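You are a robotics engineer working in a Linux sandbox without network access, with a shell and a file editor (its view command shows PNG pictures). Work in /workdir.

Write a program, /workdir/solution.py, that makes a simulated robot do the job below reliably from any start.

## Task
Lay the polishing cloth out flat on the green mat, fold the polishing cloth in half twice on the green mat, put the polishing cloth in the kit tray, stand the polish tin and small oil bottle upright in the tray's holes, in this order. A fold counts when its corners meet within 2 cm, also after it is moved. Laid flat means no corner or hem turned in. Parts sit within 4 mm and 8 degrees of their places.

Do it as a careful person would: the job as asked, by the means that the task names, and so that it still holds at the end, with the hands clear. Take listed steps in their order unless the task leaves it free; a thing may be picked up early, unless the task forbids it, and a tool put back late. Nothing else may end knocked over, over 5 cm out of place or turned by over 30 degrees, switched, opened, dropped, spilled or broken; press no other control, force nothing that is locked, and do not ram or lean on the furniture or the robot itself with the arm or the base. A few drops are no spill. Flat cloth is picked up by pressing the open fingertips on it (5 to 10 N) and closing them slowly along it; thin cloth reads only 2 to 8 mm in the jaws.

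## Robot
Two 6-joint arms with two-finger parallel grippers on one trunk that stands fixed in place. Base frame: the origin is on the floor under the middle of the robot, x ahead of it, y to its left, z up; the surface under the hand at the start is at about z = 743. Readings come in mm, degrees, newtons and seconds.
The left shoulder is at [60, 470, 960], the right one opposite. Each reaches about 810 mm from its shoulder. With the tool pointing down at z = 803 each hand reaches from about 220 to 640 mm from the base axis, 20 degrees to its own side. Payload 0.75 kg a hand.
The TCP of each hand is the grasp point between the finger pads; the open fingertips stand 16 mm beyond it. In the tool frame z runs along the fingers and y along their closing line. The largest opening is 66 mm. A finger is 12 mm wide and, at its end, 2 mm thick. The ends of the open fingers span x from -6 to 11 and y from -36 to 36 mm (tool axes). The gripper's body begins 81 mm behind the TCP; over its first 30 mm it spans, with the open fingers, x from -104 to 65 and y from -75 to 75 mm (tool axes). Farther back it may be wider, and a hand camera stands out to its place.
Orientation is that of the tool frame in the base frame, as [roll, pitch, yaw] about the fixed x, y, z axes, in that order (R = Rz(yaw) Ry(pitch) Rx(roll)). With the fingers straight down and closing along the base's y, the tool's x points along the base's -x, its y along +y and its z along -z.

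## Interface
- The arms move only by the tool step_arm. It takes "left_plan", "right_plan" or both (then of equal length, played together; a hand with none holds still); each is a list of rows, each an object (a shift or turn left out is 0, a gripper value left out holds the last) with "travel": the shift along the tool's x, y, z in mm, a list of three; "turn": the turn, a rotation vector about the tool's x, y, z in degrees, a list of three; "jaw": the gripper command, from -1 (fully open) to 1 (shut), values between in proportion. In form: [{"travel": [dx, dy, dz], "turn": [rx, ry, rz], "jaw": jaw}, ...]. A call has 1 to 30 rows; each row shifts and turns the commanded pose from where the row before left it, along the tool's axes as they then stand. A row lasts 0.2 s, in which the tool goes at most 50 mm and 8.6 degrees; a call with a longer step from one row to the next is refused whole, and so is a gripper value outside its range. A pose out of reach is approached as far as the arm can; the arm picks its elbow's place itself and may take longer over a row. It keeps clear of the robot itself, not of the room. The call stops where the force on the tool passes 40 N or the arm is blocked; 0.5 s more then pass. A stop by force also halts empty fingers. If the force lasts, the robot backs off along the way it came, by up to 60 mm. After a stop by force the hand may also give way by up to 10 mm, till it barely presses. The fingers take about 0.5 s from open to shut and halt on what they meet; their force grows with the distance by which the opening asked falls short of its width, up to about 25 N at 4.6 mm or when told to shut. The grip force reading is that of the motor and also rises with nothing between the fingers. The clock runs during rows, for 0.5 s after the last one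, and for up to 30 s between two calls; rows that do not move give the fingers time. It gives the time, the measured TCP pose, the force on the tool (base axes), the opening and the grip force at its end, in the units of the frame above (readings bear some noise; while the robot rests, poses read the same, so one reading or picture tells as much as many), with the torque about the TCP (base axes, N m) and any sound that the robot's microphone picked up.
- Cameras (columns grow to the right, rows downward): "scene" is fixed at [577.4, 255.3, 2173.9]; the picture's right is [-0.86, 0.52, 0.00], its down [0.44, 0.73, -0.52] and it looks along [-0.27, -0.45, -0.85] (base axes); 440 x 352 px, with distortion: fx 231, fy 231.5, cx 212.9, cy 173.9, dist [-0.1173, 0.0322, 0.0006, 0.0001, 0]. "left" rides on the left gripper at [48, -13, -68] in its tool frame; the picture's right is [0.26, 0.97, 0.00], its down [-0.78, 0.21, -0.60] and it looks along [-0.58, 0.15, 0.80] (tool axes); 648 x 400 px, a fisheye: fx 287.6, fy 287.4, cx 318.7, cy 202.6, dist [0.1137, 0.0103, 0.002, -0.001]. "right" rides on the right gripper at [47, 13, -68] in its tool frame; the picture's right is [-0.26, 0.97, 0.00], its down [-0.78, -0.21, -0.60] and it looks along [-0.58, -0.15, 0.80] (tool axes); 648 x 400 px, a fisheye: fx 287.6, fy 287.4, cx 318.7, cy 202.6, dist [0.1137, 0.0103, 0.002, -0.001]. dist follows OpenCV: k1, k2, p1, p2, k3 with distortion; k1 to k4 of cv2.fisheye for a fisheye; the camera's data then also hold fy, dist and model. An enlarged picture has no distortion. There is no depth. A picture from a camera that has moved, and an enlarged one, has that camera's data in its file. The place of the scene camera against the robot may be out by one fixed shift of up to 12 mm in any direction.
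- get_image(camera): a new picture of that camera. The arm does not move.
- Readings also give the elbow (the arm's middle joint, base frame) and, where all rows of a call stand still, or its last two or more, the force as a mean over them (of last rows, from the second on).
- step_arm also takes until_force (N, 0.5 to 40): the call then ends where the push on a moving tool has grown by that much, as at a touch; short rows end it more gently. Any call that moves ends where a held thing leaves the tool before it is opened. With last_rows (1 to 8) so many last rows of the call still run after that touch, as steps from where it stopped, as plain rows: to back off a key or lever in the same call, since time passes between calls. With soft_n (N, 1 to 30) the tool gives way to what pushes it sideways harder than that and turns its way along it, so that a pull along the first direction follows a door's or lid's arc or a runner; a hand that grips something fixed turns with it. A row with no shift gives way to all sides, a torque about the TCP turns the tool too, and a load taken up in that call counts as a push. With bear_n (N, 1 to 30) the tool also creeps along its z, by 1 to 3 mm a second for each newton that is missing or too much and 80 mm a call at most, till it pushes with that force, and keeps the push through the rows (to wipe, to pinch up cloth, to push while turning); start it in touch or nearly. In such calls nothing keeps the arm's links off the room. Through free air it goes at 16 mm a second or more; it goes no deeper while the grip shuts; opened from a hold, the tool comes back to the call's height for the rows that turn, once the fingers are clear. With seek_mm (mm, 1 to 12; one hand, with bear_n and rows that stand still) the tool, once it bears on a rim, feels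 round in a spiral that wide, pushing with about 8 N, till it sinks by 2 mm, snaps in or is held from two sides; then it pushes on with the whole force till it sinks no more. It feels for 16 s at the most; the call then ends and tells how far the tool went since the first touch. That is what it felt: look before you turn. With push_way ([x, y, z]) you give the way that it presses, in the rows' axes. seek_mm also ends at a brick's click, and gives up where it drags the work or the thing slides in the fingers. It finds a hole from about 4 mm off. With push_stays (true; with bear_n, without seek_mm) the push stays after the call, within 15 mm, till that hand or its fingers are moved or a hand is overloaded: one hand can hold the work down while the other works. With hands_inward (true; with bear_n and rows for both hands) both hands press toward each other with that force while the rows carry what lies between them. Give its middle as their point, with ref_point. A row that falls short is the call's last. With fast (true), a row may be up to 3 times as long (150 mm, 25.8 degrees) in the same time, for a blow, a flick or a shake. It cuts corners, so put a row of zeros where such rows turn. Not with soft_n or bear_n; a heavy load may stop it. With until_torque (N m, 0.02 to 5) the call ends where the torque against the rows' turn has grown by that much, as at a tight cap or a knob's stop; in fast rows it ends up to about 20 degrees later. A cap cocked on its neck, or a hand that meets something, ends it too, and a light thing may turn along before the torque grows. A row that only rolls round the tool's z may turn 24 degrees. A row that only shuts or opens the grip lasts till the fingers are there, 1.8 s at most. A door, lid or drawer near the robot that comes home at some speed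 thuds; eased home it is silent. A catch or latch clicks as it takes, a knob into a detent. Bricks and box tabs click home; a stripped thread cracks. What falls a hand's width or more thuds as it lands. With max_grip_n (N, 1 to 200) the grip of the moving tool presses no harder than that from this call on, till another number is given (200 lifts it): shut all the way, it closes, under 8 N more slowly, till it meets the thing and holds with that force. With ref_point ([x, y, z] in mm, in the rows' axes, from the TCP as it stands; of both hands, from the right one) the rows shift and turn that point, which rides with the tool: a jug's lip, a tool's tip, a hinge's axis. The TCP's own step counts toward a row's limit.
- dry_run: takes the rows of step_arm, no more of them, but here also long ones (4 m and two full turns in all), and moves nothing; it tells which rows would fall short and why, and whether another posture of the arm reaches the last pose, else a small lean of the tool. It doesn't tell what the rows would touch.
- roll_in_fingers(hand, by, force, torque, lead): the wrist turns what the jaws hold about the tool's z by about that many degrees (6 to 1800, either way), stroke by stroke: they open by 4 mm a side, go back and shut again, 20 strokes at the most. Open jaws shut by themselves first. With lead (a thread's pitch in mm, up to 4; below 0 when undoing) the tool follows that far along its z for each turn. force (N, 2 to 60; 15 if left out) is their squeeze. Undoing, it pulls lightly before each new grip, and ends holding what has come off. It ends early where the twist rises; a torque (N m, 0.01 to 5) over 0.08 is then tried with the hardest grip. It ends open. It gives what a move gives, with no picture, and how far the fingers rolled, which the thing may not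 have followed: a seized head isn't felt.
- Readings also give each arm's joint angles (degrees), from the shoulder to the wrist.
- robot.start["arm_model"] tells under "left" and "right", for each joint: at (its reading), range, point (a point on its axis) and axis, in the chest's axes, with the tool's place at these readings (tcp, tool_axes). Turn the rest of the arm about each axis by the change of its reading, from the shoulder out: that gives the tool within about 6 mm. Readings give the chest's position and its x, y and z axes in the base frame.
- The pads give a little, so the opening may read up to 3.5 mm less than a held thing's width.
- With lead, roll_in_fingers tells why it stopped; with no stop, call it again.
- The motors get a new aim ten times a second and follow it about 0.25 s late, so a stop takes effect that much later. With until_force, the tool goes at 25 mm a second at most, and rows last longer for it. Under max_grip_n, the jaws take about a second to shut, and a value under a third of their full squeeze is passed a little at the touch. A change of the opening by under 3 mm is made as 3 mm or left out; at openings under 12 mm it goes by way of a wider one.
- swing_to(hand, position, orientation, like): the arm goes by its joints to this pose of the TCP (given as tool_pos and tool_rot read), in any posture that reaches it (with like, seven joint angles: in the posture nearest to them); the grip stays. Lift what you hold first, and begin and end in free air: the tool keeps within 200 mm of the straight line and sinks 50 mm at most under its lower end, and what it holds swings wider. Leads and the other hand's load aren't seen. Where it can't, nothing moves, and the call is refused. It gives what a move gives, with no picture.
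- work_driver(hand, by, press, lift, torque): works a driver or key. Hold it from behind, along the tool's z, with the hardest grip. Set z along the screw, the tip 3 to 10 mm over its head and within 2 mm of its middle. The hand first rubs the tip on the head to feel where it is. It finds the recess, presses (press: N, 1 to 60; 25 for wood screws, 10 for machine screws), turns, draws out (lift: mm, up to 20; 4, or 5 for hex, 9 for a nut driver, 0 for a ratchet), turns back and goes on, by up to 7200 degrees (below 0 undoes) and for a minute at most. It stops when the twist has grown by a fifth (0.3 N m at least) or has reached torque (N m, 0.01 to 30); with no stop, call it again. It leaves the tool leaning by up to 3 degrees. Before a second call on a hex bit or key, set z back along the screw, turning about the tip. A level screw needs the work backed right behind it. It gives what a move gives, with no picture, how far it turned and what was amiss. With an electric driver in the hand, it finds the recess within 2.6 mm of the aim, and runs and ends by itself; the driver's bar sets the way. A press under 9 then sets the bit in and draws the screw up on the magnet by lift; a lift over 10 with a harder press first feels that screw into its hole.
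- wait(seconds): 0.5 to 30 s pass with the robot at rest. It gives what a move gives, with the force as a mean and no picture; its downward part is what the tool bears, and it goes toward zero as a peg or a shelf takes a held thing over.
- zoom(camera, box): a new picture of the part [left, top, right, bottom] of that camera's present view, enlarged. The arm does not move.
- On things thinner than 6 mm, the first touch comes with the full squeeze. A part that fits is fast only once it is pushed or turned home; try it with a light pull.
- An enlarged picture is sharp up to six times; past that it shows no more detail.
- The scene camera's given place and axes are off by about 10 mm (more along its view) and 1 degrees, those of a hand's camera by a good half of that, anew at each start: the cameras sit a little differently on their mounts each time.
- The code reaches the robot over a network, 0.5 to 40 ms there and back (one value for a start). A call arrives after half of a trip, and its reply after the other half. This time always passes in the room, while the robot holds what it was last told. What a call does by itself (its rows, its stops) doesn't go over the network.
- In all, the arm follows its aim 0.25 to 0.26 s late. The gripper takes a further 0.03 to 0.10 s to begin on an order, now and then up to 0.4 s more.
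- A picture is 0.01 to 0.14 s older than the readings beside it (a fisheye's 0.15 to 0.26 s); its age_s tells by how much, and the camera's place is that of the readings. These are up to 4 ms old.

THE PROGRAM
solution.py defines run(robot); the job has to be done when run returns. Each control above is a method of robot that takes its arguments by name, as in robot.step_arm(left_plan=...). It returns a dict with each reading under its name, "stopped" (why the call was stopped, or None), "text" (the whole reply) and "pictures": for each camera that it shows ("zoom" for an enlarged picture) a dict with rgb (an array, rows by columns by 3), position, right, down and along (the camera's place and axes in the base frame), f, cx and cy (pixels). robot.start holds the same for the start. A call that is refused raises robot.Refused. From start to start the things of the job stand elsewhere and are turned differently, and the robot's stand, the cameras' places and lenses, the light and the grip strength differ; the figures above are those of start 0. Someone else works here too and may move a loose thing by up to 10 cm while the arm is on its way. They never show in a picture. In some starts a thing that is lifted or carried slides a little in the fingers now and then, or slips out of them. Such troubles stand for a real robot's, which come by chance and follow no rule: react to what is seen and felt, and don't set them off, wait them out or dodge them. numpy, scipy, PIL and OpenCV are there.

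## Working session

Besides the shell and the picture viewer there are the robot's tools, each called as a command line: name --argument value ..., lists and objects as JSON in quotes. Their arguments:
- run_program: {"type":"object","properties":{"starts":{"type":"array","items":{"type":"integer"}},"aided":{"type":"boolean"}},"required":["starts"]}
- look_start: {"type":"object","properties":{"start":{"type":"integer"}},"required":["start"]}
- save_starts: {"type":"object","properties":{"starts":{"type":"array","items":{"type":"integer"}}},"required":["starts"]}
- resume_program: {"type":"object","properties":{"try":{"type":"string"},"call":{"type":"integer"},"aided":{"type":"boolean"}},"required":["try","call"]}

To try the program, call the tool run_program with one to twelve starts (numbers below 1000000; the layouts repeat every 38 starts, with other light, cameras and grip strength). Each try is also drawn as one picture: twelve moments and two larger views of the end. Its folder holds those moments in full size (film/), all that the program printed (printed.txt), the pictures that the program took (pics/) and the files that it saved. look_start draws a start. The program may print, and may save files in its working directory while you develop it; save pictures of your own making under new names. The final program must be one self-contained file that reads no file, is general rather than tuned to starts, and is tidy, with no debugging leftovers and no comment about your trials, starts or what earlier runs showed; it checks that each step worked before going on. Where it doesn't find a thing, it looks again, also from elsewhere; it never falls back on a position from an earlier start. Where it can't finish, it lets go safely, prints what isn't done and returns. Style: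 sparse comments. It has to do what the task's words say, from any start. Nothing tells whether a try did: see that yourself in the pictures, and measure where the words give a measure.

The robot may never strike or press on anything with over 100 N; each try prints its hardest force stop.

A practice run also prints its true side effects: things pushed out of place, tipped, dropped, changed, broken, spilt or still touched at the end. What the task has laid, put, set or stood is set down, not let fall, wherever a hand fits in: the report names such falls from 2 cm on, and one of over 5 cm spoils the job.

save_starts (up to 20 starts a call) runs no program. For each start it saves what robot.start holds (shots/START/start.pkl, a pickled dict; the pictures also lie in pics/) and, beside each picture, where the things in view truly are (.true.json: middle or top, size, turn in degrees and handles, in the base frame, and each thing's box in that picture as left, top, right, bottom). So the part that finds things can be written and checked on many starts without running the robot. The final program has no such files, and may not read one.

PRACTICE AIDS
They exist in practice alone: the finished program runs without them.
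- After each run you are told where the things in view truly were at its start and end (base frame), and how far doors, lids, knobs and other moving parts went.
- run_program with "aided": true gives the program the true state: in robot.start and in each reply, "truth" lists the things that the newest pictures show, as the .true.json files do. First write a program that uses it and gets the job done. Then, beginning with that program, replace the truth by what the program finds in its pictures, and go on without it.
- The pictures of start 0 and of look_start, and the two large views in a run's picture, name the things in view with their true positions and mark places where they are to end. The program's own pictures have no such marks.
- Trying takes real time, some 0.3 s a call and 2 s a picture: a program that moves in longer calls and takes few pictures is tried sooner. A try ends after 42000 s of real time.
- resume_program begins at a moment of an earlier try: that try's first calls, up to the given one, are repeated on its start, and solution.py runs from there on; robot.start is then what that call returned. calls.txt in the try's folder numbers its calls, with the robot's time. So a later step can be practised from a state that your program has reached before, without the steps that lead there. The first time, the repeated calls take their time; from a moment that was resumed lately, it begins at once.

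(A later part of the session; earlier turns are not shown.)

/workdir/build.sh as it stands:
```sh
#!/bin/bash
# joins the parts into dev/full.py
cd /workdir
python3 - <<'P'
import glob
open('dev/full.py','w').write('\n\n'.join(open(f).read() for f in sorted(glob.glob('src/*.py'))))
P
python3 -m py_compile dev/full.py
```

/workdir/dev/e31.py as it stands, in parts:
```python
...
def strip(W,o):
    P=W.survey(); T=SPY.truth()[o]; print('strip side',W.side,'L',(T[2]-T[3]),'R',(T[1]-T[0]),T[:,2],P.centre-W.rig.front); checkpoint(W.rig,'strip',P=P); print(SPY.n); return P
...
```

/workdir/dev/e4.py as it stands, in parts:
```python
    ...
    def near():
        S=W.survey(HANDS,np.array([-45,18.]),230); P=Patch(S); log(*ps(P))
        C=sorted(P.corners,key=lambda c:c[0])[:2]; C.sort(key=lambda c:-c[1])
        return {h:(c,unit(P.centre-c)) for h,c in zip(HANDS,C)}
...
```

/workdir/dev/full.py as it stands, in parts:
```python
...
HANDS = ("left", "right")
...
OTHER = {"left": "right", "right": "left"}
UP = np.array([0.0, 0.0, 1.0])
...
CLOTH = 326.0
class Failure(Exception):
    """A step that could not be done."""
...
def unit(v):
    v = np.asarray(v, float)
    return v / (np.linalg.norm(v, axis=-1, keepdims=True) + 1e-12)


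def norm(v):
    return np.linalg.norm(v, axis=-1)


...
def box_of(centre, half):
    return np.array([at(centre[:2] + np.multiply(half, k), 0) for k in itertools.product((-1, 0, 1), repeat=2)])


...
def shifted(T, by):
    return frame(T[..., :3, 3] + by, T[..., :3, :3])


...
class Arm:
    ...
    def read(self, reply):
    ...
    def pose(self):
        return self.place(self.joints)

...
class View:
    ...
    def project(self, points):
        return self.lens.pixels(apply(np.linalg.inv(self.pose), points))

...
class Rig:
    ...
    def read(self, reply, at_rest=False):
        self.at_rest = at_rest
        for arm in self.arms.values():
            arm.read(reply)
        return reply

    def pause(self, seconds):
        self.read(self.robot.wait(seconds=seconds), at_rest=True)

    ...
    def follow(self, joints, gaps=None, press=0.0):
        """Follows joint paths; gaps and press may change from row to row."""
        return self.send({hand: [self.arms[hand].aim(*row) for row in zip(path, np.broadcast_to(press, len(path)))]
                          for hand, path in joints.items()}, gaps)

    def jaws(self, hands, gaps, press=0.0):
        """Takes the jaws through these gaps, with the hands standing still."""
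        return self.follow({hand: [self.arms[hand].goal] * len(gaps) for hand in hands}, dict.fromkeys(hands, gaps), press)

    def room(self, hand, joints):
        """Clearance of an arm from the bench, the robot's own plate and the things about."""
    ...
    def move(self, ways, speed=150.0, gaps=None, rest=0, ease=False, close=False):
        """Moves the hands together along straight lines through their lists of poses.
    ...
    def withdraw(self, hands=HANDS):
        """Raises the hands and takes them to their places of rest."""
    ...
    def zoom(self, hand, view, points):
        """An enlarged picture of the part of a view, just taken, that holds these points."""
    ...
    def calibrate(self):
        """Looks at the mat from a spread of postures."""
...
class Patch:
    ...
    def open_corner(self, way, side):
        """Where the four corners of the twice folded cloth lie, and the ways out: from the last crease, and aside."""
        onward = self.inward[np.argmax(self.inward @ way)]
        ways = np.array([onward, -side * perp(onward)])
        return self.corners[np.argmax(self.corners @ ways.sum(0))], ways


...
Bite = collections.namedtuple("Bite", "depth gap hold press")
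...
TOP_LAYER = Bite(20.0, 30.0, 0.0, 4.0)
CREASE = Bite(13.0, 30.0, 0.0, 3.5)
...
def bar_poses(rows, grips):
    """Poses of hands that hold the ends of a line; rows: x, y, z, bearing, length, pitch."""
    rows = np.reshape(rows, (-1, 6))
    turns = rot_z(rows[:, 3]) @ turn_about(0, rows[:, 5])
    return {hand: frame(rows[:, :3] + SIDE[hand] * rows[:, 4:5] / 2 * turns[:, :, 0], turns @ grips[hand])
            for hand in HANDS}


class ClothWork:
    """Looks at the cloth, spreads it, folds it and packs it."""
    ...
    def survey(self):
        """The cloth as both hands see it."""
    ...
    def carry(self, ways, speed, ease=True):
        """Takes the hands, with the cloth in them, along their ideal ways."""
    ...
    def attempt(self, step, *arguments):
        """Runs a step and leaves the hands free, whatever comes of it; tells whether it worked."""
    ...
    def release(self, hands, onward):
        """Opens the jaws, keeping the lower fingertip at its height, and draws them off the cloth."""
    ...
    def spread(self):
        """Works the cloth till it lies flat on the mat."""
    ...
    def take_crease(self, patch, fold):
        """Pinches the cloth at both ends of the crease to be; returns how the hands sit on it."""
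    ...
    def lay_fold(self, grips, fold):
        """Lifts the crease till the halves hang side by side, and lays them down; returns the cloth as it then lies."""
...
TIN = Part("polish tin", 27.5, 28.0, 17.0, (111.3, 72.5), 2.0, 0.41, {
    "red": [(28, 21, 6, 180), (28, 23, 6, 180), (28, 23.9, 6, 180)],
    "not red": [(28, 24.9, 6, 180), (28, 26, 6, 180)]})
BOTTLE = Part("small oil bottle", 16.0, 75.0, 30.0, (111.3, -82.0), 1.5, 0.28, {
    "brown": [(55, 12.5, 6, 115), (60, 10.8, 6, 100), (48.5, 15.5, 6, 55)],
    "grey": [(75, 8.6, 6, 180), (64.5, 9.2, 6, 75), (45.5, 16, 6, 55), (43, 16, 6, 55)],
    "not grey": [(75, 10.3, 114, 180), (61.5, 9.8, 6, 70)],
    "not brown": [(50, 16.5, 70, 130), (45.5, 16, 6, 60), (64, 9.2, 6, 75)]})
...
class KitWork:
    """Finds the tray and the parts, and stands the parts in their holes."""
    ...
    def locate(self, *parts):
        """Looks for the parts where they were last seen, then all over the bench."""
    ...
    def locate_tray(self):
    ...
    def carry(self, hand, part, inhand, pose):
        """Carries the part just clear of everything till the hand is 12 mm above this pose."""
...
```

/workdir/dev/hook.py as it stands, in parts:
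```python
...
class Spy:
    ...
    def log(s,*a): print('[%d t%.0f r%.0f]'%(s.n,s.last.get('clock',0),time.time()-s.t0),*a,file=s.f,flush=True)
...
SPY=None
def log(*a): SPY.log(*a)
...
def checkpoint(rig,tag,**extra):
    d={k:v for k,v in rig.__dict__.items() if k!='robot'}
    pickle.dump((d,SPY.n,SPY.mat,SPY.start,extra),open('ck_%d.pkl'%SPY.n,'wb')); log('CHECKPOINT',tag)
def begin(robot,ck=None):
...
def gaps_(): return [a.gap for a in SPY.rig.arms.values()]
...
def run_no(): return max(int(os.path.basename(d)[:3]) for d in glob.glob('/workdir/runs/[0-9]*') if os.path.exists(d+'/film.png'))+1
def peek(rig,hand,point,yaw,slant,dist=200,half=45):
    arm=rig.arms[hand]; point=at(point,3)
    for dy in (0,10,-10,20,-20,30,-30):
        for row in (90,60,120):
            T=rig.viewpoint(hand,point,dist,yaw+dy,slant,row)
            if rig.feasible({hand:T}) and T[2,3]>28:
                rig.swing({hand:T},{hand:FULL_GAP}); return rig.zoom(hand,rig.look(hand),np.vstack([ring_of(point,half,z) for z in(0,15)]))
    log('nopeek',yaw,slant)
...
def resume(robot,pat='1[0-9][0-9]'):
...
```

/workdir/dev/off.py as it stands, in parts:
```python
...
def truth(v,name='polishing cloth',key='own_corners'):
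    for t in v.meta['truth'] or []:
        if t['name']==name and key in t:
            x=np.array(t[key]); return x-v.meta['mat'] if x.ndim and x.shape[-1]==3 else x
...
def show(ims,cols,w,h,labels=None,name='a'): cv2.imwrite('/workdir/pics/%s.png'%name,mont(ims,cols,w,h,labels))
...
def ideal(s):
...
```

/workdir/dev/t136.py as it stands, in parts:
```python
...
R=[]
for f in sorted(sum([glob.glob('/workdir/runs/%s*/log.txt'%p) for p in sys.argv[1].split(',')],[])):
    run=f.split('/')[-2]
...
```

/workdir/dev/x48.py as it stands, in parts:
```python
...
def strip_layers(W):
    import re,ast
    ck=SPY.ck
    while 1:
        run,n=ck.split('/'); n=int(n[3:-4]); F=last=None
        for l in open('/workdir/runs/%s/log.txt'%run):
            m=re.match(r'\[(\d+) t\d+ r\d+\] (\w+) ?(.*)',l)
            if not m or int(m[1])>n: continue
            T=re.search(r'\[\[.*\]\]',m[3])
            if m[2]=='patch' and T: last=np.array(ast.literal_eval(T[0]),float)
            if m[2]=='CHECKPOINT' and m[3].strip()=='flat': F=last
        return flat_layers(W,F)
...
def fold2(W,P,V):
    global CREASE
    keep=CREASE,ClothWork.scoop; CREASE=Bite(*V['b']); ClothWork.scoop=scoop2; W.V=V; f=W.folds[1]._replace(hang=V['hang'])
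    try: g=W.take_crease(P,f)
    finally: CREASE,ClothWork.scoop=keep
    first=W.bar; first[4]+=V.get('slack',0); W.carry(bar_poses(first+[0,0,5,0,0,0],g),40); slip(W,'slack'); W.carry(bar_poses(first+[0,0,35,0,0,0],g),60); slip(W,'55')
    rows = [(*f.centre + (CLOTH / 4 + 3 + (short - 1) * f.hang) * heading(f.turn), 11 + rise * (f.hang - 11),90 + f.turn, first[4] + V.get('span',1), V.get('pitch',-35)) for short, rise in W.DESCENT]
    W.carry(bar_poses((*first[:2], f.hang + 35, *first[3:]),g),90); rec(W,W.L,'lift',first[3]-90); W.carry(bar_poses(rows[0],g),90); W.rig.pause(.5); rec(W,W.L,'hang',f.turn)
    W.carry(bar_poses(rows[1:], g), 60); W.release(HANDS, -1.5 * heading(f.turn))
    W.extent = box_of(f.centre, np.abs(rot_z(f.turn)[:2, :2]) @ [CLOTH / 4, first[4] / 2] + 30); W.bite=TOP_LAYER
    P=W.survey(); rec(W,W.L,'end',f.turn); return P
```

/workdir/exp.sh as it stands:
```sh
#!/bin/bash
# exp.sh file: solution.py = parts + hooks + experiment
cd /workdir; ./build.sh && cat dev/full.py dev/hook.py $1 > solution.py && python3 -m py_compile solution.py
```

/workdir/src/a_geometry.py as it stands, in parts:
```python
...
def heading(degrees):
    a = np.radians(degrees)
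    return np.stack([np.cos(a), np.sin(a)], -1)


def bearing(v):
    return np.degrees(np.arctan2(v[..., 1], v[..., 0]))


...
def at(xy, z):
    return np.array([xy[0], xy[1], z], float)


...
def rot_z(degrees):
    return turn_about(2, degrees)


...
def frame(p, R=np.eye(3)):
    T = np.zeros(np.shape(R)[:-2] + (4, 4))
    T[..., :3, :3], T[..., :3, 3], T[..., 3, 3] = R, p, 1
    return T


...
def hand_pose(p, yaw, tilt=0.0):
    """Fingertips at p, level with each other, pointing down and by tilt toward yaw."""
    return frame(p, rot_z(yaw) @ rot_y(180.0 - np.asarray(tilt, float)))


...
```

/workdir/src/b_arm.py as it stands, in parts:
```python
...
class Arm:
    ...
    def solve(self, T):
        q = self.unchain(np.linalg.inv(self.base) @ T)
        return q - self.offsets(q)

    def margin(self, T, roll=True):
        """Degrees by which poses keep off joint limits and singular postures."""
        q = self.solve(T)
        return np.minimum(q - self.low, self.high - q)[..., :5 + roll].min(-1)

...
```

```bash
cd /workdir; sed -n 141,145p src/a_geometry.py; sed -n 75,187p src/b_arm.py | grep -n -A12 "def margin\|def outward" | cut -d- -f2- | head -34; cat dev/t42.py | head -30; cd dev; cat > t137.py <<'E'
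from off import *
rig=ideal(2); mat=rig.mat
def spat(p,inward,th,roll):
    return frame(at(p,2),hand_pose(at(p,0),bearing(inward),th)[:3,:3]@rot_z(roll))
for phi in (75,90,110,130,150,165,180):
  o='phi %3d '%phi
  for cx in (400,430,460,490):
    for cy in (-40,40):
        p=np.array([cx,cy])-mat[:2]+heading(phi)*np.array([[68],[100]])
        best=[]
        for roll in (90,-90):
            T=np.array([spat(q,-heading(phi),45,roll) for q in p]); a=rig.arms['left']; J=a.solve(T)
            best.append((min(a.margin(T).min(),9),rig.room('left',J).min()))
        o+='|%3d%3d %3d%3d'%(*best[0],*best[1])
  print(o)
E
python3 t137.py
```

```text
def hand_pose(p, yaw, tilt=0.0):
    """Fingertips at p, level with each other, pointing down and by tilt toward yaw."""
    return frame(p, rot_z(yaw) @ rot_y(180.0 - np.asarray(tilt, float)))


33:    def margin(self, T, roll=True):
        """Degrees by which poses keep off joint limits and singular postures."""
        q = self.solve(T)
        return np.minimum(q - self.low, self.high - q)[..., :5 + roll].min(-1)

    def within_limits(self, way):
        """The poses of a way that begins here, with each joint held back at its limit."""
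        q = np.degrees(np.unwrap(np.radians(np.vstack([self.goal, self.solve(way)])), axis=0))
        return self.place(np.clip(q[1:], self.low - 1, self.high + 1))

    def balls(self, q):
        """Centres of the balls that cover hand and forearm."""
        T = self.place(q)
-
71:    def outward(self, p):
        return bearing(np.asarray(p)[..., :2] - self.root)


class Calibration:
    """Fits the robot's stand, joint offsets and camera mounts to views of the mat."""

    STAND = np.array([-450.0, -30.0, -MAT_HEIGHT, 0.0])
    STAND_PRIOR = np.array([300.0, 300.0, 1.0, 1.0])
    FLOOR = np.diag(np.square([0.6] * 3 + [0.15] * 3))

    def __init__(self, arms):
        self.arms = arms
# kinematic dry test of the folds on all layouts
from off import *
def fake(rig):
    rig.log=[]
    def send(joints,gaps=None,**k):
        J={h:np.array(r) for h,r in joints.items()}
        rig.log.append((rig.apart(J).min(),max((q[:,1]-rig.arms[h].high[1]-2).max() for h,q in J.items())))
        for h,r in joints.items():
            a=rig.arms[h]; a.command=r[-1]; a.joints=a.goal.copy()
            if gaps and h in gaps: a.gap=max(2,np.ravel(gaps[h])[-1])
        return ""
    rig.send=send; return rig
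def patch(c,half,turn=0):
    P=Patch.__new__(Patch); P.corners=c+np.array([[-1,-1],[1,-1],[1,1],[-1,1]])*half@rot_z(turn)[:2,:2].T; P.centre=np.array(c); P.sides=norm(np.roll(P.corners,-1,0)-P.corners); P.middles=(P.corners+np.roll(P.corners,-1,0))/2; return P
def lean(T): return (-T[:2,2]*57).round().astype(int).tolist()
if __name__=='__main__':
  seen=set()
  for s in range(38):
    rig=ideal(s)
    if not rig or tuple(rig.mat) in seen: continue
    seen.add(tuple(rig.mat)); W=ClothWork(fake(rig)); o=[]
    _p,_r=W.pinch,W.release
    W.pinch=lambda P,*a,**k:(o.append(('P',[(int(norm(T[:2,3]-rig.arms[h].root)),*yt(T)) for h,T in P.items()])),_p(P,*a,**k))[1]
    W.release=lambda H,*a:(o.append(('R',[lean(rig.arms[h].target) for h in H])),_r(H,*a))
    try:
        W.find_edge=lambda h,g,w:g; W.lifts_stack=lambda *a:True; rig.look=lambda *a,**k:None; full.ClothMap=lambda *a:None; full.fit_end=lambda S,m,o,w:(m,o)
        o.append(W.fold(patch(W.place,[163,163]),0)); rig.withdraw()
        o.append(W.fold(patch(W.extent.mean(0)[:2],[81,163]),1,['right'])); rig.withdraw()
        o.append(W.pack(patch(W.extent.mean(0)[:2],[81,81]),frame([-40,-385,0])))
    except Failure as e: o.append(e)
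phi  75 |  9 -1   9 -1|  9 -1   9 -1|  5 -1   9 -1|  9 -1   9 -1|  1 -1   7 -1|  9 -1   9 -1| -4 -1   1 -1|  8 -1   9 -1
phi  90 |  9 -1   9 -1|  9 -1   9 -1|  9 -1   9 -1|  9 -1   9 -1|  3 -1   9 -1|  9 -1   9 -1| -1 -1   9 -1|  9 -1   9 -1
phi 110 |-30 -1 -30 -1|-29 -1 -29 -1|-19 -1 -19 -1|-19 -1 -19 -1| -6 -1  -6 -1|-10 -1 -10 -1|  4 -1   4 -1|  0 -1   0 -1
phi 130 |-56 -1 -56 -1|-75 -1 -75 -1|-62 -1 -62 -1|-77 -1 -77 -1|-70 -1 -70 -1|-70 -1 -70 -1|-79 -1 -79 -1|-61 -1 -61 -1
phi 150 |  3-16   3-12|-20-16 -20-12|  2 -1   2 -1|-23 -1 -23 -1|  2 -1   2 -1|-26 -1 -26 -1|  4 -1   4 -1|-27 -1 -27 -1
phi 165 |  9-32   9-32|  9-32   9-32|  9 -6   8 -6|  9 -6   9 -6|  9 -1   4 -1|  9 -1   9 -1|  9 -1   0 -1|  9 -1   9 -1
phi 180 |  9-39   8-39|  9-39   9-39|  9-18   5-18|  9-11   9-11|  8 -1   1 -1|  9 -1   9 -1|  6 -1  -3 -1|  9 -1   9 -1
```

```bash
cd /workdir/dev; grep -l "variant B" ../runs/*/log.txt | cut -d/ -f3 | tr '\n' ' '; R=$(grep -l "variant B" ../runs/*/log.txt | cut -d/ -f3 | cut -c1-3 | sort -u | tr '\n' ',' | sed 's/,$//'); python3 t106.py $R | grep "^B" | cut -c1-95; grep -n "'B'" e3*.py e4*.py | cut -c1-420 | head -5; grep -n "Fold(" e3[0-9].py | cut -c1-300 | head -6
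```

```text
109_start0 109_start1 109_start10 109_start2 109_start20 109_start21 109_start25 109_start28 109_start6 109_start7 B 109_0     895 m+1 k -6 g2.4 2.0 h -3  24 |x -1  30 y  5   8 z  0   4 S 31
B 109_1     272 m-1 k  3 g1.8 1.8 h  6   0 |x  3   1 y -8   4 z 17   7 S 19
B 109_1     726 m-1 k -1 g1.9 2.2 h -4  -1 |x  2   7 y -4  -1 z  0   0 S  7 |g5.4 5.9 -11   7  
B 109_10    459 m+1 k -4 g2.1 2.1 h -3   0 |x -2  18 y -9  -9 z  9  11 S 23
B 109_2     466 m-1 k-11 g1.7 2.2 h  1   8 |x 15  18 y-33 -25 z -2   0 S 37
B 109_20    511 m-1 k -6 g2.0 2.3 h  0  -1 |x -1   1 y -6  -1 z  2   7 S  7 |g5.5 5.5 -18  -1  
B 109_21    178 m+1 k -5 g2.3 2.2 h -3   0 |x  1   2 y -3  -4 z  2   2 S  5 |g5.4 5.4 -12  11  
B 109_21    578 m+1 k -5 g2.0 2.0 h  3  -1 |x  4  -1 y -8  -1 z  0   2 S  9 |g5.5 4.7  -8   6  
B 109_25    273 m-1 k -5 g2.2 2.2 h -1   3 |x  1   5 y -1  -3 z  8   5 S  8 |g5.5 5.2  -7  -1  
B 109_28    190 m+1 k -0 g2.4 1.6 h  2  -5 |x  2  -3 y -1   3 z  3  13 S 13 |g5.2 5.2  -5   4  
B 109_6     618 m-1 k  5 g2.0 2.0 h  0  -5 |x  0   2 y  9   9 z  1   5 S 10 |g4.0 5.0 -16   8  
B 109_7     137 m+1 k -2 g2.3 1.9 h  2  -3 |x  1  -2 y -1   2 z  1   2 S  3 |g5.3 4.9 -15   7  
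B 109_7     536 m+1 k  7 g2.3 2.3 h  5   2 |x -1  -3 y  3   9 z  7  17 S 19
e35.py:39:    return far[np.argsort(-flat[far,1])],near[np.argsort(-flat[near,1])],var=='B'
e34.py:7:    return (Fold(ONE_LAYER,0,6*m+np.array([-12,12]),0,np.clip(f+[-20,-50*m],[182,120]-MAT_HALF,MAT_HALF-[182,120]),78*m),Fold(TWO_LAYERS,0,(36,-36),3,f+[0,15-15*m],0))
e35.py:26:    return Fold(TWO_LAYERS,0,(36,-36),3,f+[0,15-15*m],0)
```

```bash
cd /workdir; cat > dev/x49.py <<'E'
LOUD=True
def fm(v): return ' '.join('%3d'%round(x) for x in v)
def say(s): log('REC',s); LOUD and print(s)
def opener(W): return HANDS[int(W.side<0)]
def profile(W,P,tag=''):
    rig=W.rig; far=opener(W); rig.withdraw([OTHER[far]])
    c,ways=P.open_corner(heading(0),-W.side); e=c-75*ways[0]
    for slant in (72,66,60):
        v=peek(rig,far,e,bearing(-ways[1]),slant,170,90)
        if v:
            u=v.project(np.array([at(c+25*ways[0],0),at(c-175*ways[0],0),at(e,45),at(e+15*ways[1],0)])); a=np.maximum(u.min(0),0).astype(int); b=u.max(0).astype(int)
            cv2.imwrite('peek%s.png'%tag,v.rgb[a[1]:b[1],a[0]:b[0],::-1]); return
def flat_layers(W,F):
    far=np.argsort(F[:,0])[2:]; near=np.argsort(F[:,0])[:2]; B,A=far[np.argsort(-F[far,1])],near[np.argsort(-F[near,1])]; i=int(W.side>0); return [A[i],B[i],B[1-i],A[1-i]]
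def rec(W,tag,turn):
    rig=W.rig; SPY.get_image(camera='scene'); D=SPY.truth()[W.L]; M=norm(D[:,None]-D).max(); z=D[:,2].copy()
    if tag=='strip': return say('strip '+fm(D[0]-D[1])+' | '+fm(D[3]-D[2]))
    D=D-rig.arms[opener(W)].pose[:3,3]; a=D[:,:2]@heading(turn); b=W.side*(D[:,:2]@heading(turn+90))
    if tag in('end','tray'): a-=a.mean(); b-=b.mean()
    else: z=-D[:,2]
    say('%-5s %s | %s | %s M%.0f %s'%(tag,fm(a),fm(b),fm(z),M,gaps_() if tag=='hang' else ''))
def slip(W,tag):
    if not LOUD: return
    SPY.get_image(camera='scene'); D=SPY.truth()[W.L]; y=D[:,1]*np.sign(D[:,1]-D[:,1].mean())
    if tag=='0': W.y0=y; return
    a=W.arms[opener(W)]; say('%-5s '%tag+fm(W.y0-y)+' gaps %.1f %.1f'%(a.gap,W.arms[OTHER[a.hand]].gap))
def shot(W,tag):
    if not LOUD: return
    W.rig.pause(.5); r=SPY.zoom(camera=opener(W),box=[220,130,420,330]); cv2.imwrite('fin%04d_%s.png'%(SPY.n,tag),r['pictures']['zoom']['rgb'][...,::-1])
def lay(W,g,f,sense,pitch=35,span=1):
    first=W.bar; way=sense*heading(f.turn)
    rows = [(*f.centre + (CLOTH / 4 + 3 + (short - 1) * f.hang) * way, 11 + rise * (f.hang - 11),90 + f.turn, first[4] + span, -sense*pitch) for short, rise in W.DESCENT]
    W.carry(bar_poses((*first[:2], f.hang + 35, *first[3:]),g),90); W.carry(bar_poses(rows[0],g),90); W.rig.pause(.9)
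    if sense>0: rec(W,'hang',f.turn); shot(W,'hang')
    W.carry(bar_poses(rows[1:], g), 60)
    if sense>0: free(W,-way)
    else: W.release(HANDS, -1.5*way)
    W.extent = box_of(f.centre, np.abs(rot_z(f.turn)[:2, :2]) @ [CLOTH / 4, first[4] / 2] + 30); W.bite=TOP_LAYER
    P=W.survey(); rec(W,'end' if sense>0 else 'strip',f.turn); return P
def free(W,onward):
    rig=W.rig; h=opener(W); T=W.arms[h].target; out=unit((T-W.arms[OTHER[h]].target)[:2,3])
    rig.move({h:shifted(T,3*UP)},10,{h:12},rest=2,close=True); shot(W,'free')
    rig.move({h:[shifted(T,at(28*out,5)),shifted(T,at(40*out,50))]},50,close=True)
    W.release([OTHER[h]],1.5*onward)
def fold1(W,P):
    f=W.folds[0]; P=lay(W,W.take_crease(P,f),f,-1); checkpoint(W.rig,'strip',P=P,L=W.L); return P
def scoop2(W,poses,ways,gap,hold,press):
    rig=W.rig; V=W.V; h=opener(W); o=OTHER[h]; slip(W,'0')
    rig.jaws(poses,[gap]*2,[press/2,press]); ends={h:V['tent'],o:0}
    rig.follow({k:[W.arms[k].goal]*15 for k in poses},{k:np.r_[np.linspace(gap,ends[k],7)[1:].repeat(2),[ends[k]]*3] for k in poses},[press]*14+[0]); slip(W,'g'); shot(W,'g')
    if h in poses:
        T=poses[h]; inward=ways[h][0]; up=T[:2,1]*np.sign(T[:2,1]@heading(W.folds[1].lengthwise)); G=V['G']; off=-(G/2+V['off'])*up; d=CREASE.depth
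        rig.move({h:[shifted(T,at(-8*inward,8)),shifted(T,at(-(d+22)*inward,10))]},50,{h:G},close=True); slip(W,'out'); shot(W,'out')
        rig.move({h:shifted(T,at(off-(d+16)*inward,V['z']))},40,rest=1,close=True); shot(W,'aim')
        rig.move({h:shifted(T,at(off+(V['d']-d)*inward,V['z']))},30,close=True); shot(W,'in')
        s=np.arange(1,9)/8; rig.follow({h:W.arms[h].solve(np.array([shifted(T,at(off+k*G/2*up+(V['d']-d)*inward,V['z'])) for k in np.r_[s,1,1]]))},{h:np.r_[G*(1-s[1::2].repeat(2)),0,0]}); slip(W,'shut'); shot(W,'shut')
    rig.move({k:shifted(W.arms[k].target,20*UP) for k in poses},60,close=True); slip(W,'up'); shot(W,'up')
def fold2(W,P,V):
    global CREASE
    keep=CREASE,ClothWork.scoop; CREASE=Bite(*V['b']); ClothWork.scoop=scoop2; W.V=V; f=W.folds[1]._replace(hang=V['hang'])
    try: g=W.take_crease(P,f)
    finally: CREASE,ClothWork.scoop=keep
    return lay(W,g,f,1)
E
cat dev/x49.py > dev/e49.py; cat >> dev/e49.py <<'E'
B=dict(b=(9,34,0,10),tent=12,G=22,off=2,z=1.5,d=5,hang=148)
PLAN={144:{}}
@guarded
def run(robot):
    global SNAP
    SNAP=False; V={**B,**PLAN[run_no()]}; print(PLAN[run_no()])
    rig=resume(robot); W=ClothWork(rig); P=SPY.extra['P']
    if 'L' in SPY.extra: W.L=SPY.extra['L']
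    else: W.L=flat_layers(W,SPY.truth()); P=fold1(W,P)
    P=fold2(W,P,V); checkpoint(rig,'packet',P=P,L=W.L); profile(W,P,'%d'%SPY.n)
E
./exp.sh dev/e49.py; cat > dev/t135.py <<'E'
from off import *
F=[f for p in sys.argv[1:] for f in sorted(glob.glob('/workdir/runs/%s*/[fp][ie][ne]*.png'%p))]
show([cv2.imread(f)[::-1,::-1] for f in F],5,320,320,[f.split('/')[-2][:3]+' '+f.split('/')[-1][3:-4] for f in F])
E
```

```text
(no output)
```

resume_program --try "129_start45" --call 122 --aided true

```text
start 45: the program ran to its end; ended at 306 s after 80 calls; force stops 0; side effects: none; picture: runs/144_start45/film.png
truly, at the start (base frame, mm): polishing cloth middle [419.0, -140.0, 759.0], its own corners [[383.0, -40.0, 744.0], [418.0, -135.0, 744.0], [520.0, -235.0, 744.0], [349.0, -121.0, 744.0]], 27% lying open; green mat top [393.0, -69.0, 743.0], turned -90.0 degrees; kit tray top [314.0, -454.0, 745.0], turned -90.0 degrees; polish tin middle [251.0, 242.0, 754.0], turned 137.0 degrees; small oil bottle middle [504.0, 246.0, 777.0], turned 69.0 degrees; kit tray middle [353.0, -454.0, 755.0], turned -90.0 degrees
truly, at the end (base frame, mm): polishing cloth middle [463.0, -43.0, 750.0], its own corners [[561.0, 23.0, 744.0], [509.0, -37.0, 744.0], [470.0, 75.0, 744.0], [502.0, 64.0, 746.0]], 30% lying open; green mat top [393.0, -69.0, 743.0], turned -90.0 degrees; kit tray top [314.0, -454.0, 745.0], turned -90.0 degrees; polish tin middle [251.0, 242.0, 754.0], turned 137.0 degrees; small oil bottle middle [504.0, 246.0, 777.0], turned 69.0 degrees; kit tray middle [353.0, -454.0, 755.0], turned -90.0 degrees
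{}
strip  -6   1   1 |  -2   1   4
g       7   7  17  18 gaps 10.7 3.3
out     4   4  14  14 gaps 21.5 3.3
shut   17   9  14  14 gaps 1.5 3.3
up     21  11  12  13 gaps 1.5 3.0
hang  -15 -47  -4  29 |   0 -102 -67  -2 | 145 176 176 141 M130 [1.1, 3.0]
end   -23 -25  45   3 |  55 -64 -25  34 |   1   1   1   3 M119
```

```bash
cd /workdir/dev; python3 t135.py 144; grep CHECKP ../runs/144*/log.txt
```

```text
[146 t228 r115] CHECKPOINT strip
[197 t296 r319] CHECKPOINT packet
```

View /workdir/pics/a.png

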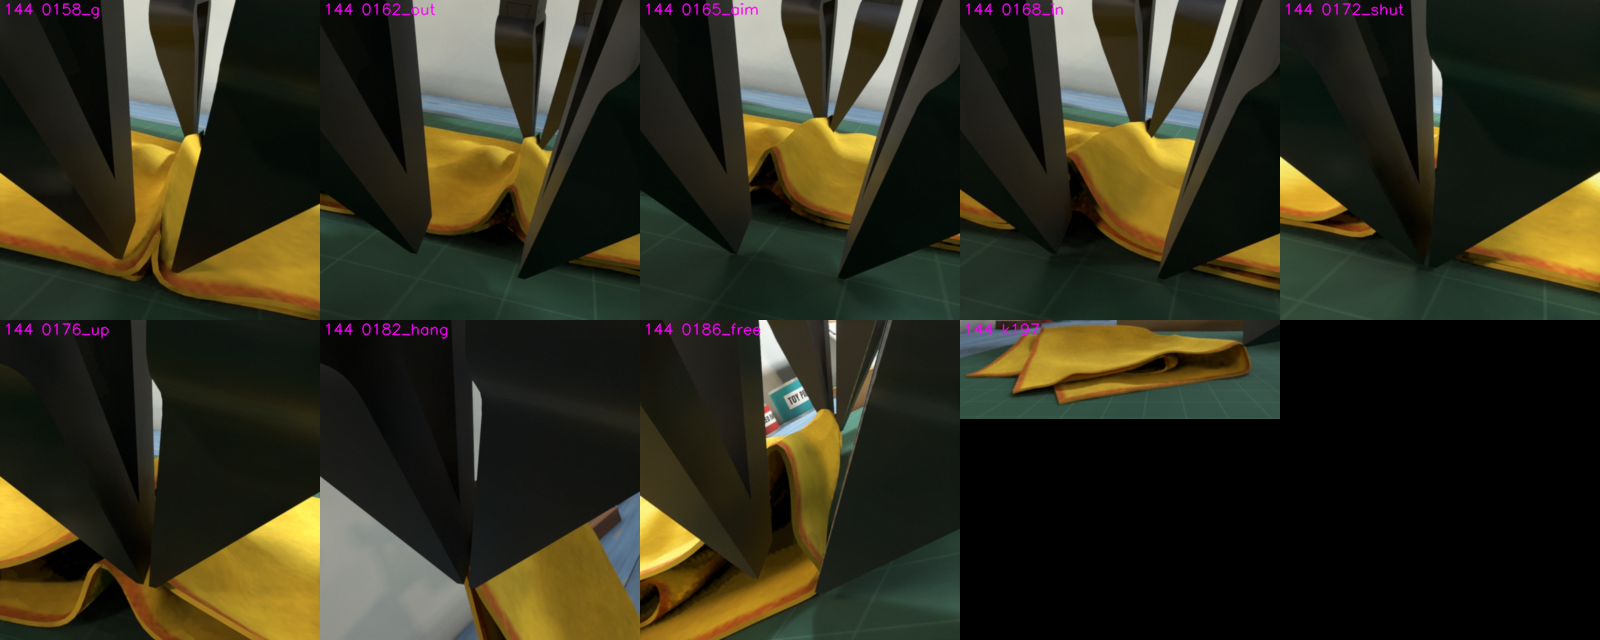

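```bash
cd /workdir; sed -i "s/^PLAN={/PLAN={145:dict(b=(9,60,0,10),tent=14,G=26,d=8,hang=140),/" dev/e49.py; ./exp.sh dev/e49.py
```

```text
(no output)
```

resume_program --try "144_start45" --call 146 --aided true

```text
start 45: the program ran to its end; ended at 307 s after 57 calls; force stops 0; side effects: none; picture: runs/145_start45/film.png
truly, at the start (base frame, mm): polishing cloth middle [419.0, -140.0, 759.0], its own corners [[383.0, -40.0, 744.0], [418.0, -135.0, 744.0], [520.0, -235.0, 744.0], [349.0, -121.0, 744.0]], 27% lying open; green mat top [393.0, -69.0, 743.0], turned -90.0 degrees; kit tray top [314.0, -454.0, 745.0], turned -90.0 degrees; polish tin middle [251.0, 242.0, 754.0], turned 137.0 degrees; small oil bottle middle [504.0, 246.0, 777.0], turned 69.0 degrees; kit tray middle [353.0, -454.0, 755.0], turned -90.0 degrees
truly, at the end (base frame, mm): polishing cloth middle [451.0, -34.0, 747.0], its own corners [[509.0, 61.0, 744.0], [505.0, 61.0, 744.0], [485.0, 71.0, 744.0], [504.0, 64.0, 754.0]], 27% lying open; green mat top [393.0, -69.0, 743.0], turned -90.0 degrees; kit tray top [314.0, -454.0, 745.0], turned -90.0 degrees; polish tin middle [251.0, 242.0, 754.0], turned 137.0 degrees; small oil bottle middle [504.0, 246.0, 777.0], turned 69.0 degrees; kit tray middle [353.0, -454.0, 755.0], turned -90.0 degrees
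{'b': (9, 60, 0, 10), 'tent': 14, 'G': 26, 'd': 8, 'hang': 140}
g      20  18  25  25 gaps 12.9 3.0
out    13  11  20  20 gaps 25.9 3.0
shut   27  18  20  20 gaps 2.2 3.0
up     33  23  19  20 gaps 2.2 3.0
hang    2   5  12  25 |  14  -1  -1   9 | 136 147 145 131 M28 [2.2, 3.0]
end   -12   3   7   3 |  12  -5  -6  -1 |   1   1   1  11 M26
```

```bash
cd /workdir/dev; python3 t135.py 145
```

```text
(no output)
```

View /workdir/pics/a.png

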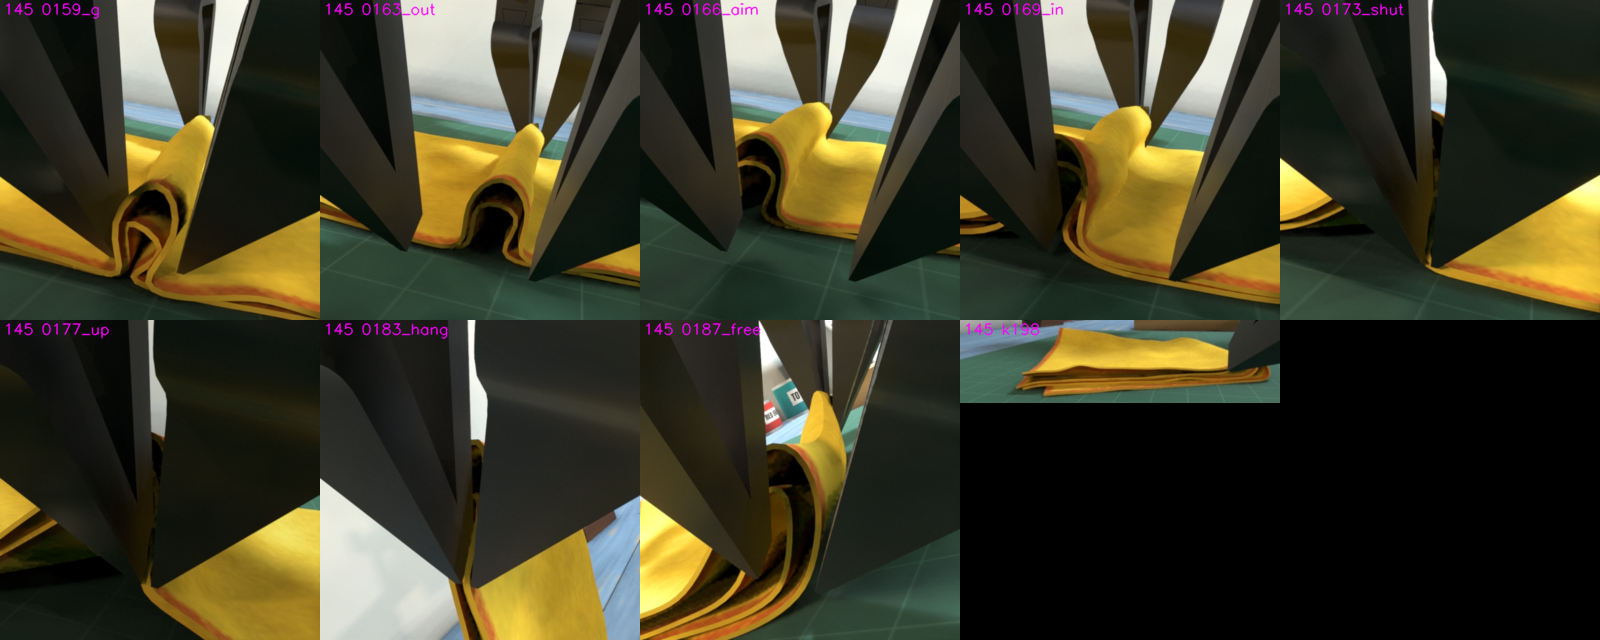

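```bash
cd /workdir; python3 - <<'E'
s=open('dev/x49.py').read()
s=s.replace("    if h in poses:\n","    if h in poses and V['tent']>9:\n")
s=s.replace("shot(W,'in')\n","shot(W,'in')\n        T=shifted(T,V.get('rise',0)*UP)\n        if V.get('rise'): rig.move({h:shifted(W.arms[h].target,V['rise']*UP)},30,close=True); slip(W,'rise')\n")
s=s.replace("    if sense>0: free(W,-way)","    if sense>0 and W.V['tent']>9: free(W,-way)")
open('dev/x49.py','w').write(s)
e=open('dev/e49.py').read(); e=e[e.index('B=dict'):].replace("PLAN={","PLAN={146:dict(b=(3,60,0,10),tent=0,hang=136),147:dict(b=(9,60,0,10),tent=14,G=17,d=3,rise=6,hang=140),",1)
open('dev/e49.py','w').write(s+e)
E
./exp.sh dev/e49.py
```

```text
(no output)
```

resume_program --try "144_start45" --call 146 --aided true

```text
start 45: the program ran to its end; ended at 246 s after 19 calls; force stops 0; side effects: none; picture: runs/146_start45/film.png
truly, at the start (base frame, mm): polishing cloth middle [419.0, -140.0, 759.0], its own corners [[383.0, -40.0, 744.0], [418.0, -135.0, 744.0], [520.0, -235.0, 744.0], [349.0, -121.0, 744.0]], 27% lying open; green mat top [393.0, -69.0, 743.0], turned -90.0 degrees; kit tray top [314.0, -454.0, 745.0], turned -90.0 degrees; polish tin middle [251.0, 242.0, 754.0], turned 137.0 degrees; small oil bottle middle [504.0, 246.0, 777.0], turned 69.0 degrees; kit tray middle [353.0, -454.0, 755.0], turned -90.0 degrees
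truly, at the end (base frame, mm): polishing cloth middle [429.0, -39.0, 746.0], its own corners [[353.0, 121.0, 744.0], [364.0, -204.0, 745.0], [359.0, -203.0, 746.0], [351.0, 122.0, 748.0]], 49% lying open; green mat top [393.0, -69.0, 743.0], turned -90.0 degrees; kit tray top [314.0, -454.0, 745.0], turned -90.0 degrees; polish tin middle [251.0, 242.0, 754.0], turned 137.0 degrees; small oil bottle middle [504.0, 246.0, 777.0], turned 69.0 degrees; kit tray middle [353.0, -454.0, 755.0], turned -90.0 degrees
{'b': (3, 60, 0, 10), 'tent': 0, 'hang': 136}
g       1   1   0   0 gaps 40.0 40.7
up      1   1   0   0 gaps 40.3 40.7
EXC Failure('the fingers did not take the cloth')
```

resume_program --try "144_start45" --call 146 --aided true

```text
start 45: the program ran to its end; ended at 303 s after 60 calls; force stops 0; side effects: none; picture: runs/147_start45/film.png
truly, at the start (base frame, mm): polishing cloth middle [419.0, -140.0, 759.0], its own corners [[383.0, -40.0, 744.0], [418.0, -135.0, 744.0], [520.0, -235.0, 744.0], [349.0, -121.0, 744.0]], 27% lying open; green mat top [393.0, -69.0, 743.0], turned -90.0 degrees; kit tray top [314.0, -454.0, 745.0], turned -90.0 degrees; polish tin middle [251.0, 242.0, 754.0], turned 137.0 degrees; small oil bottle middle [504.0, 246.0, 777.0], turned 69.0 degrees; kit tray middle [353.0, -454.0, 755.0], turned -90.0 degrees
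truly, at the end (base frame, mm): polishing cloth middle [467.0, -44.0, 750.0], its own corners [[564.0, 7.0, 745.0], [507.0, -12.0, 744.0], [486.0, 72.0, 744.0], [530.0, 47.0, 748.0]], 29% lying open; green mat top [393.0, -69.0, 743.0], turned -90.0 degrees; kit tray top [314.0, -454.0, 745.0], turned -90.0 degrees; polish tin middle [251.0, 242.0, 754.0], turned 137.0 degrees; small oil bottle middle [504.0, 246.0, 777.0], turned 69.0 degrees; kit tray middle [353.0, -454.0, 755.0], turned -90.0 degrees
{'b': (9, 60, 0, 10), 'tent': 14, 'G': 17, 'd': 3, 'rise': 6, 'hang': 140}
g      21  18  28  27 gaps 12.9 3.0
out    19  16  24  23 gaps 17.0 3.0
rise   19  16  24  23 gaps 17.0 3.0
shut   30  20  24  23 gaps 1.5 3.0
up     33  22  23  22 gaps 1.5 3.0
hang  -11 -41  -8  24 |   3 -70 -65 -32 | 134 166 166 153 M85 [1.5, 3.0]
end   -19 -28  32  14 |  53 -33 -35  15 |   1   1   2   5 M102
```

```bash
cd /workdir/dev; python3 t135.py 146 147
```

```text
(no output)
```

View /workdir/pics/a.png

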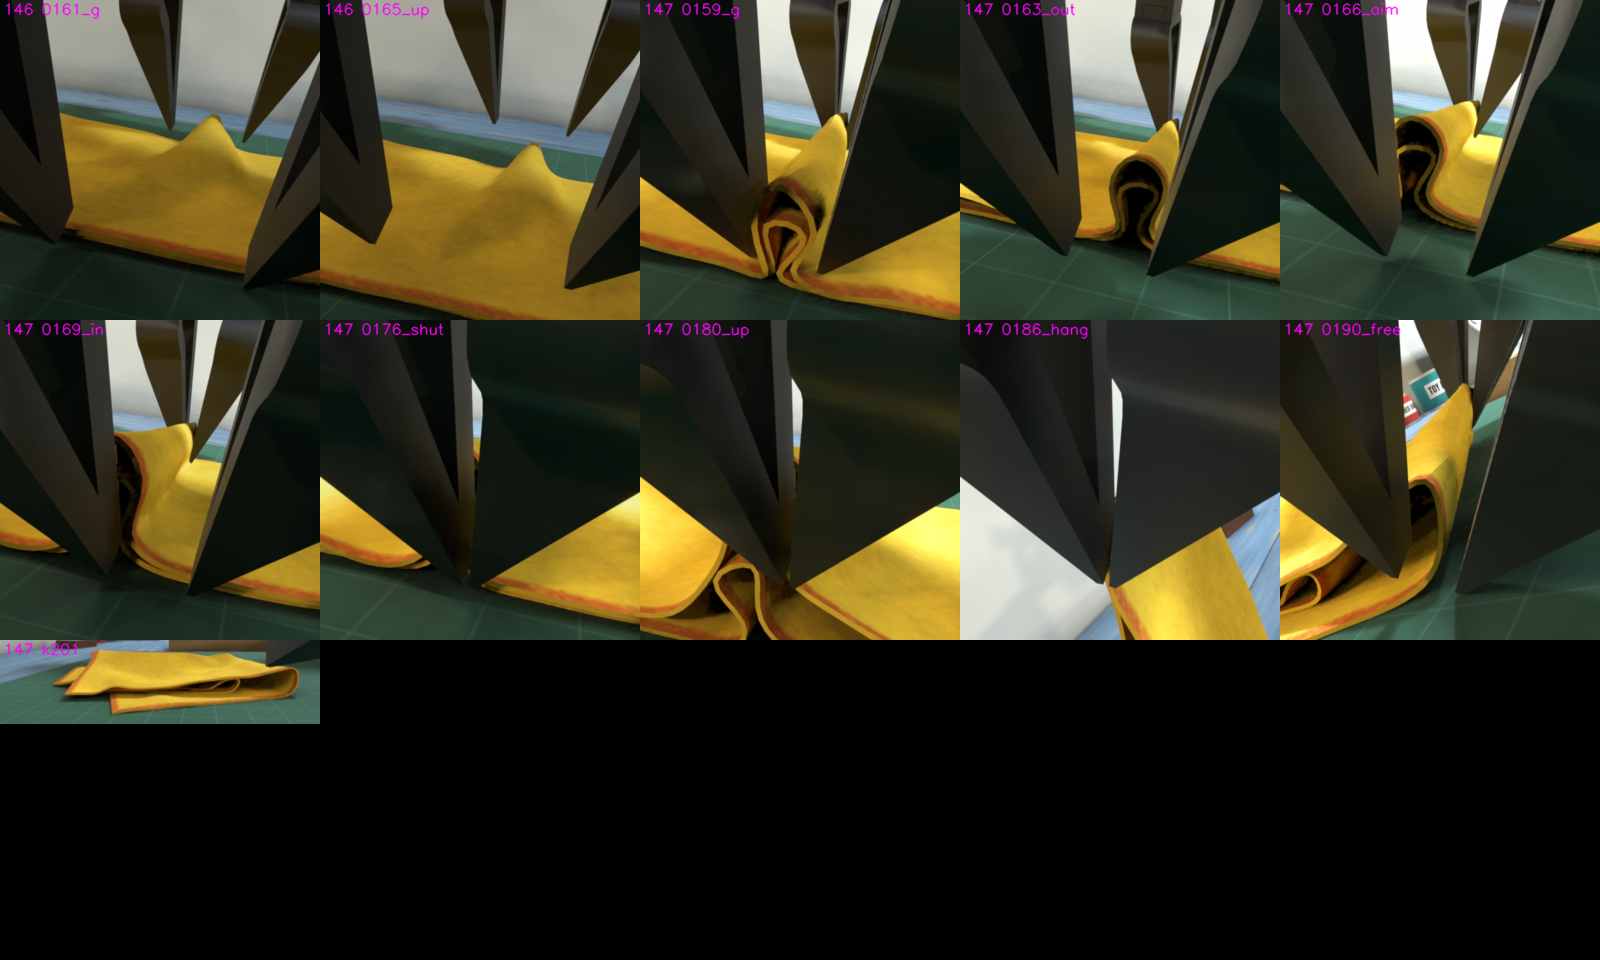

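```bash
cd /workdir; python3 - <<'E'
s=open('dev/x48.py').read()
s=s.replace("first[4]+=V.get('slack',0); W.carry(bar_poses(first+[0,0,5,0,0,0],g),40); slip(W,'slack'); W.carry(bar_poses(first+[0,0,35,0,0,0],g),60); slip(W,'55')","pass")
s=s.replace(" rec(W,W.L,'lift',first[3]-90);","")
open('dev/x48.py','w').write(s)
open('dev/e50.py','w').write(s+'''
LOUD=False
VARS=dict(a=dict(b=(13,30,0,10),fin=26,low=5,h=4.5,hang=135))
def cycle_(W,K,P,rng):
    rig=W.rig; v=rng.choice(list(VARS)); log('variant','A'+v); W.L=flat_layers(W,SPY.truth())
    f=W.folds[0]; P=W.lay_fold(W.take_crease(P,f),f); checkpoint(rig,'strip',P=P,L=W.L,tray=K.tray)
    P=fold2(W,P,VARS[v]); checkpoint(rig,'packet',P=P,tray=K.tray,L=W.L); profile(W,P,'%d'%SPY.n)
_sv=ClothWork.survey
def sv(s):
    if SPY.n>270 and traceback.extract_stack()[-2].name=='spread': raise Failure('enough')
    return _sv(s)
ClothWork.survey=sv
@guarded
def run(robot):
    global SNAP
    SNAP=False
    rig=begin(robot); rig.calibrate(); K=KitWork(rig); K.locate(TIN,BOTTLE); K.locate_tray(); W=ClothWork(rig); W.TRIES=10
    rng=np.random.default_rng(int(robot.start['left_tool_pos'][0]*10))
    try: P=W.spread(); checkpoint(rig,'flat',P=P); W.attempt(cycle_,W,K,P,rng)
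    except Failure as e: log('FAILURE',e)
    rig.withdraw()
''')
E
cat > dev/t138.py <<'E'
# REC lines in one row per fold
from off import *
import re
R=[]
for f in sorted(sum([glob.glob('/workdir/runs/%s*/log.txt'%p) for p in sys.argv[1].split(',')],[])):
    for l in open(f):
        m=re.match(r'\[(\d+) t\d+ r\d+\] (\w+) ?(.*)',l)
        if not m: continue
        if m[2]=='variant': R.append('%s %-7s'%(m[3],f.split('/')[-2].replace('start','')))
        if m[2]=='REC' and R and m[3].split()[0] not in sys.argv[2:]: R[-1]+=' ['+re.sub(' +',' ',m[3].replace('gaps','g')).strip()+']'+(m[1] if m[3][:3]=='end' else '')
print('\n'.join(sorted(R)))
E
./exp.sh dev/e50.py
```

```text
(no output)
```

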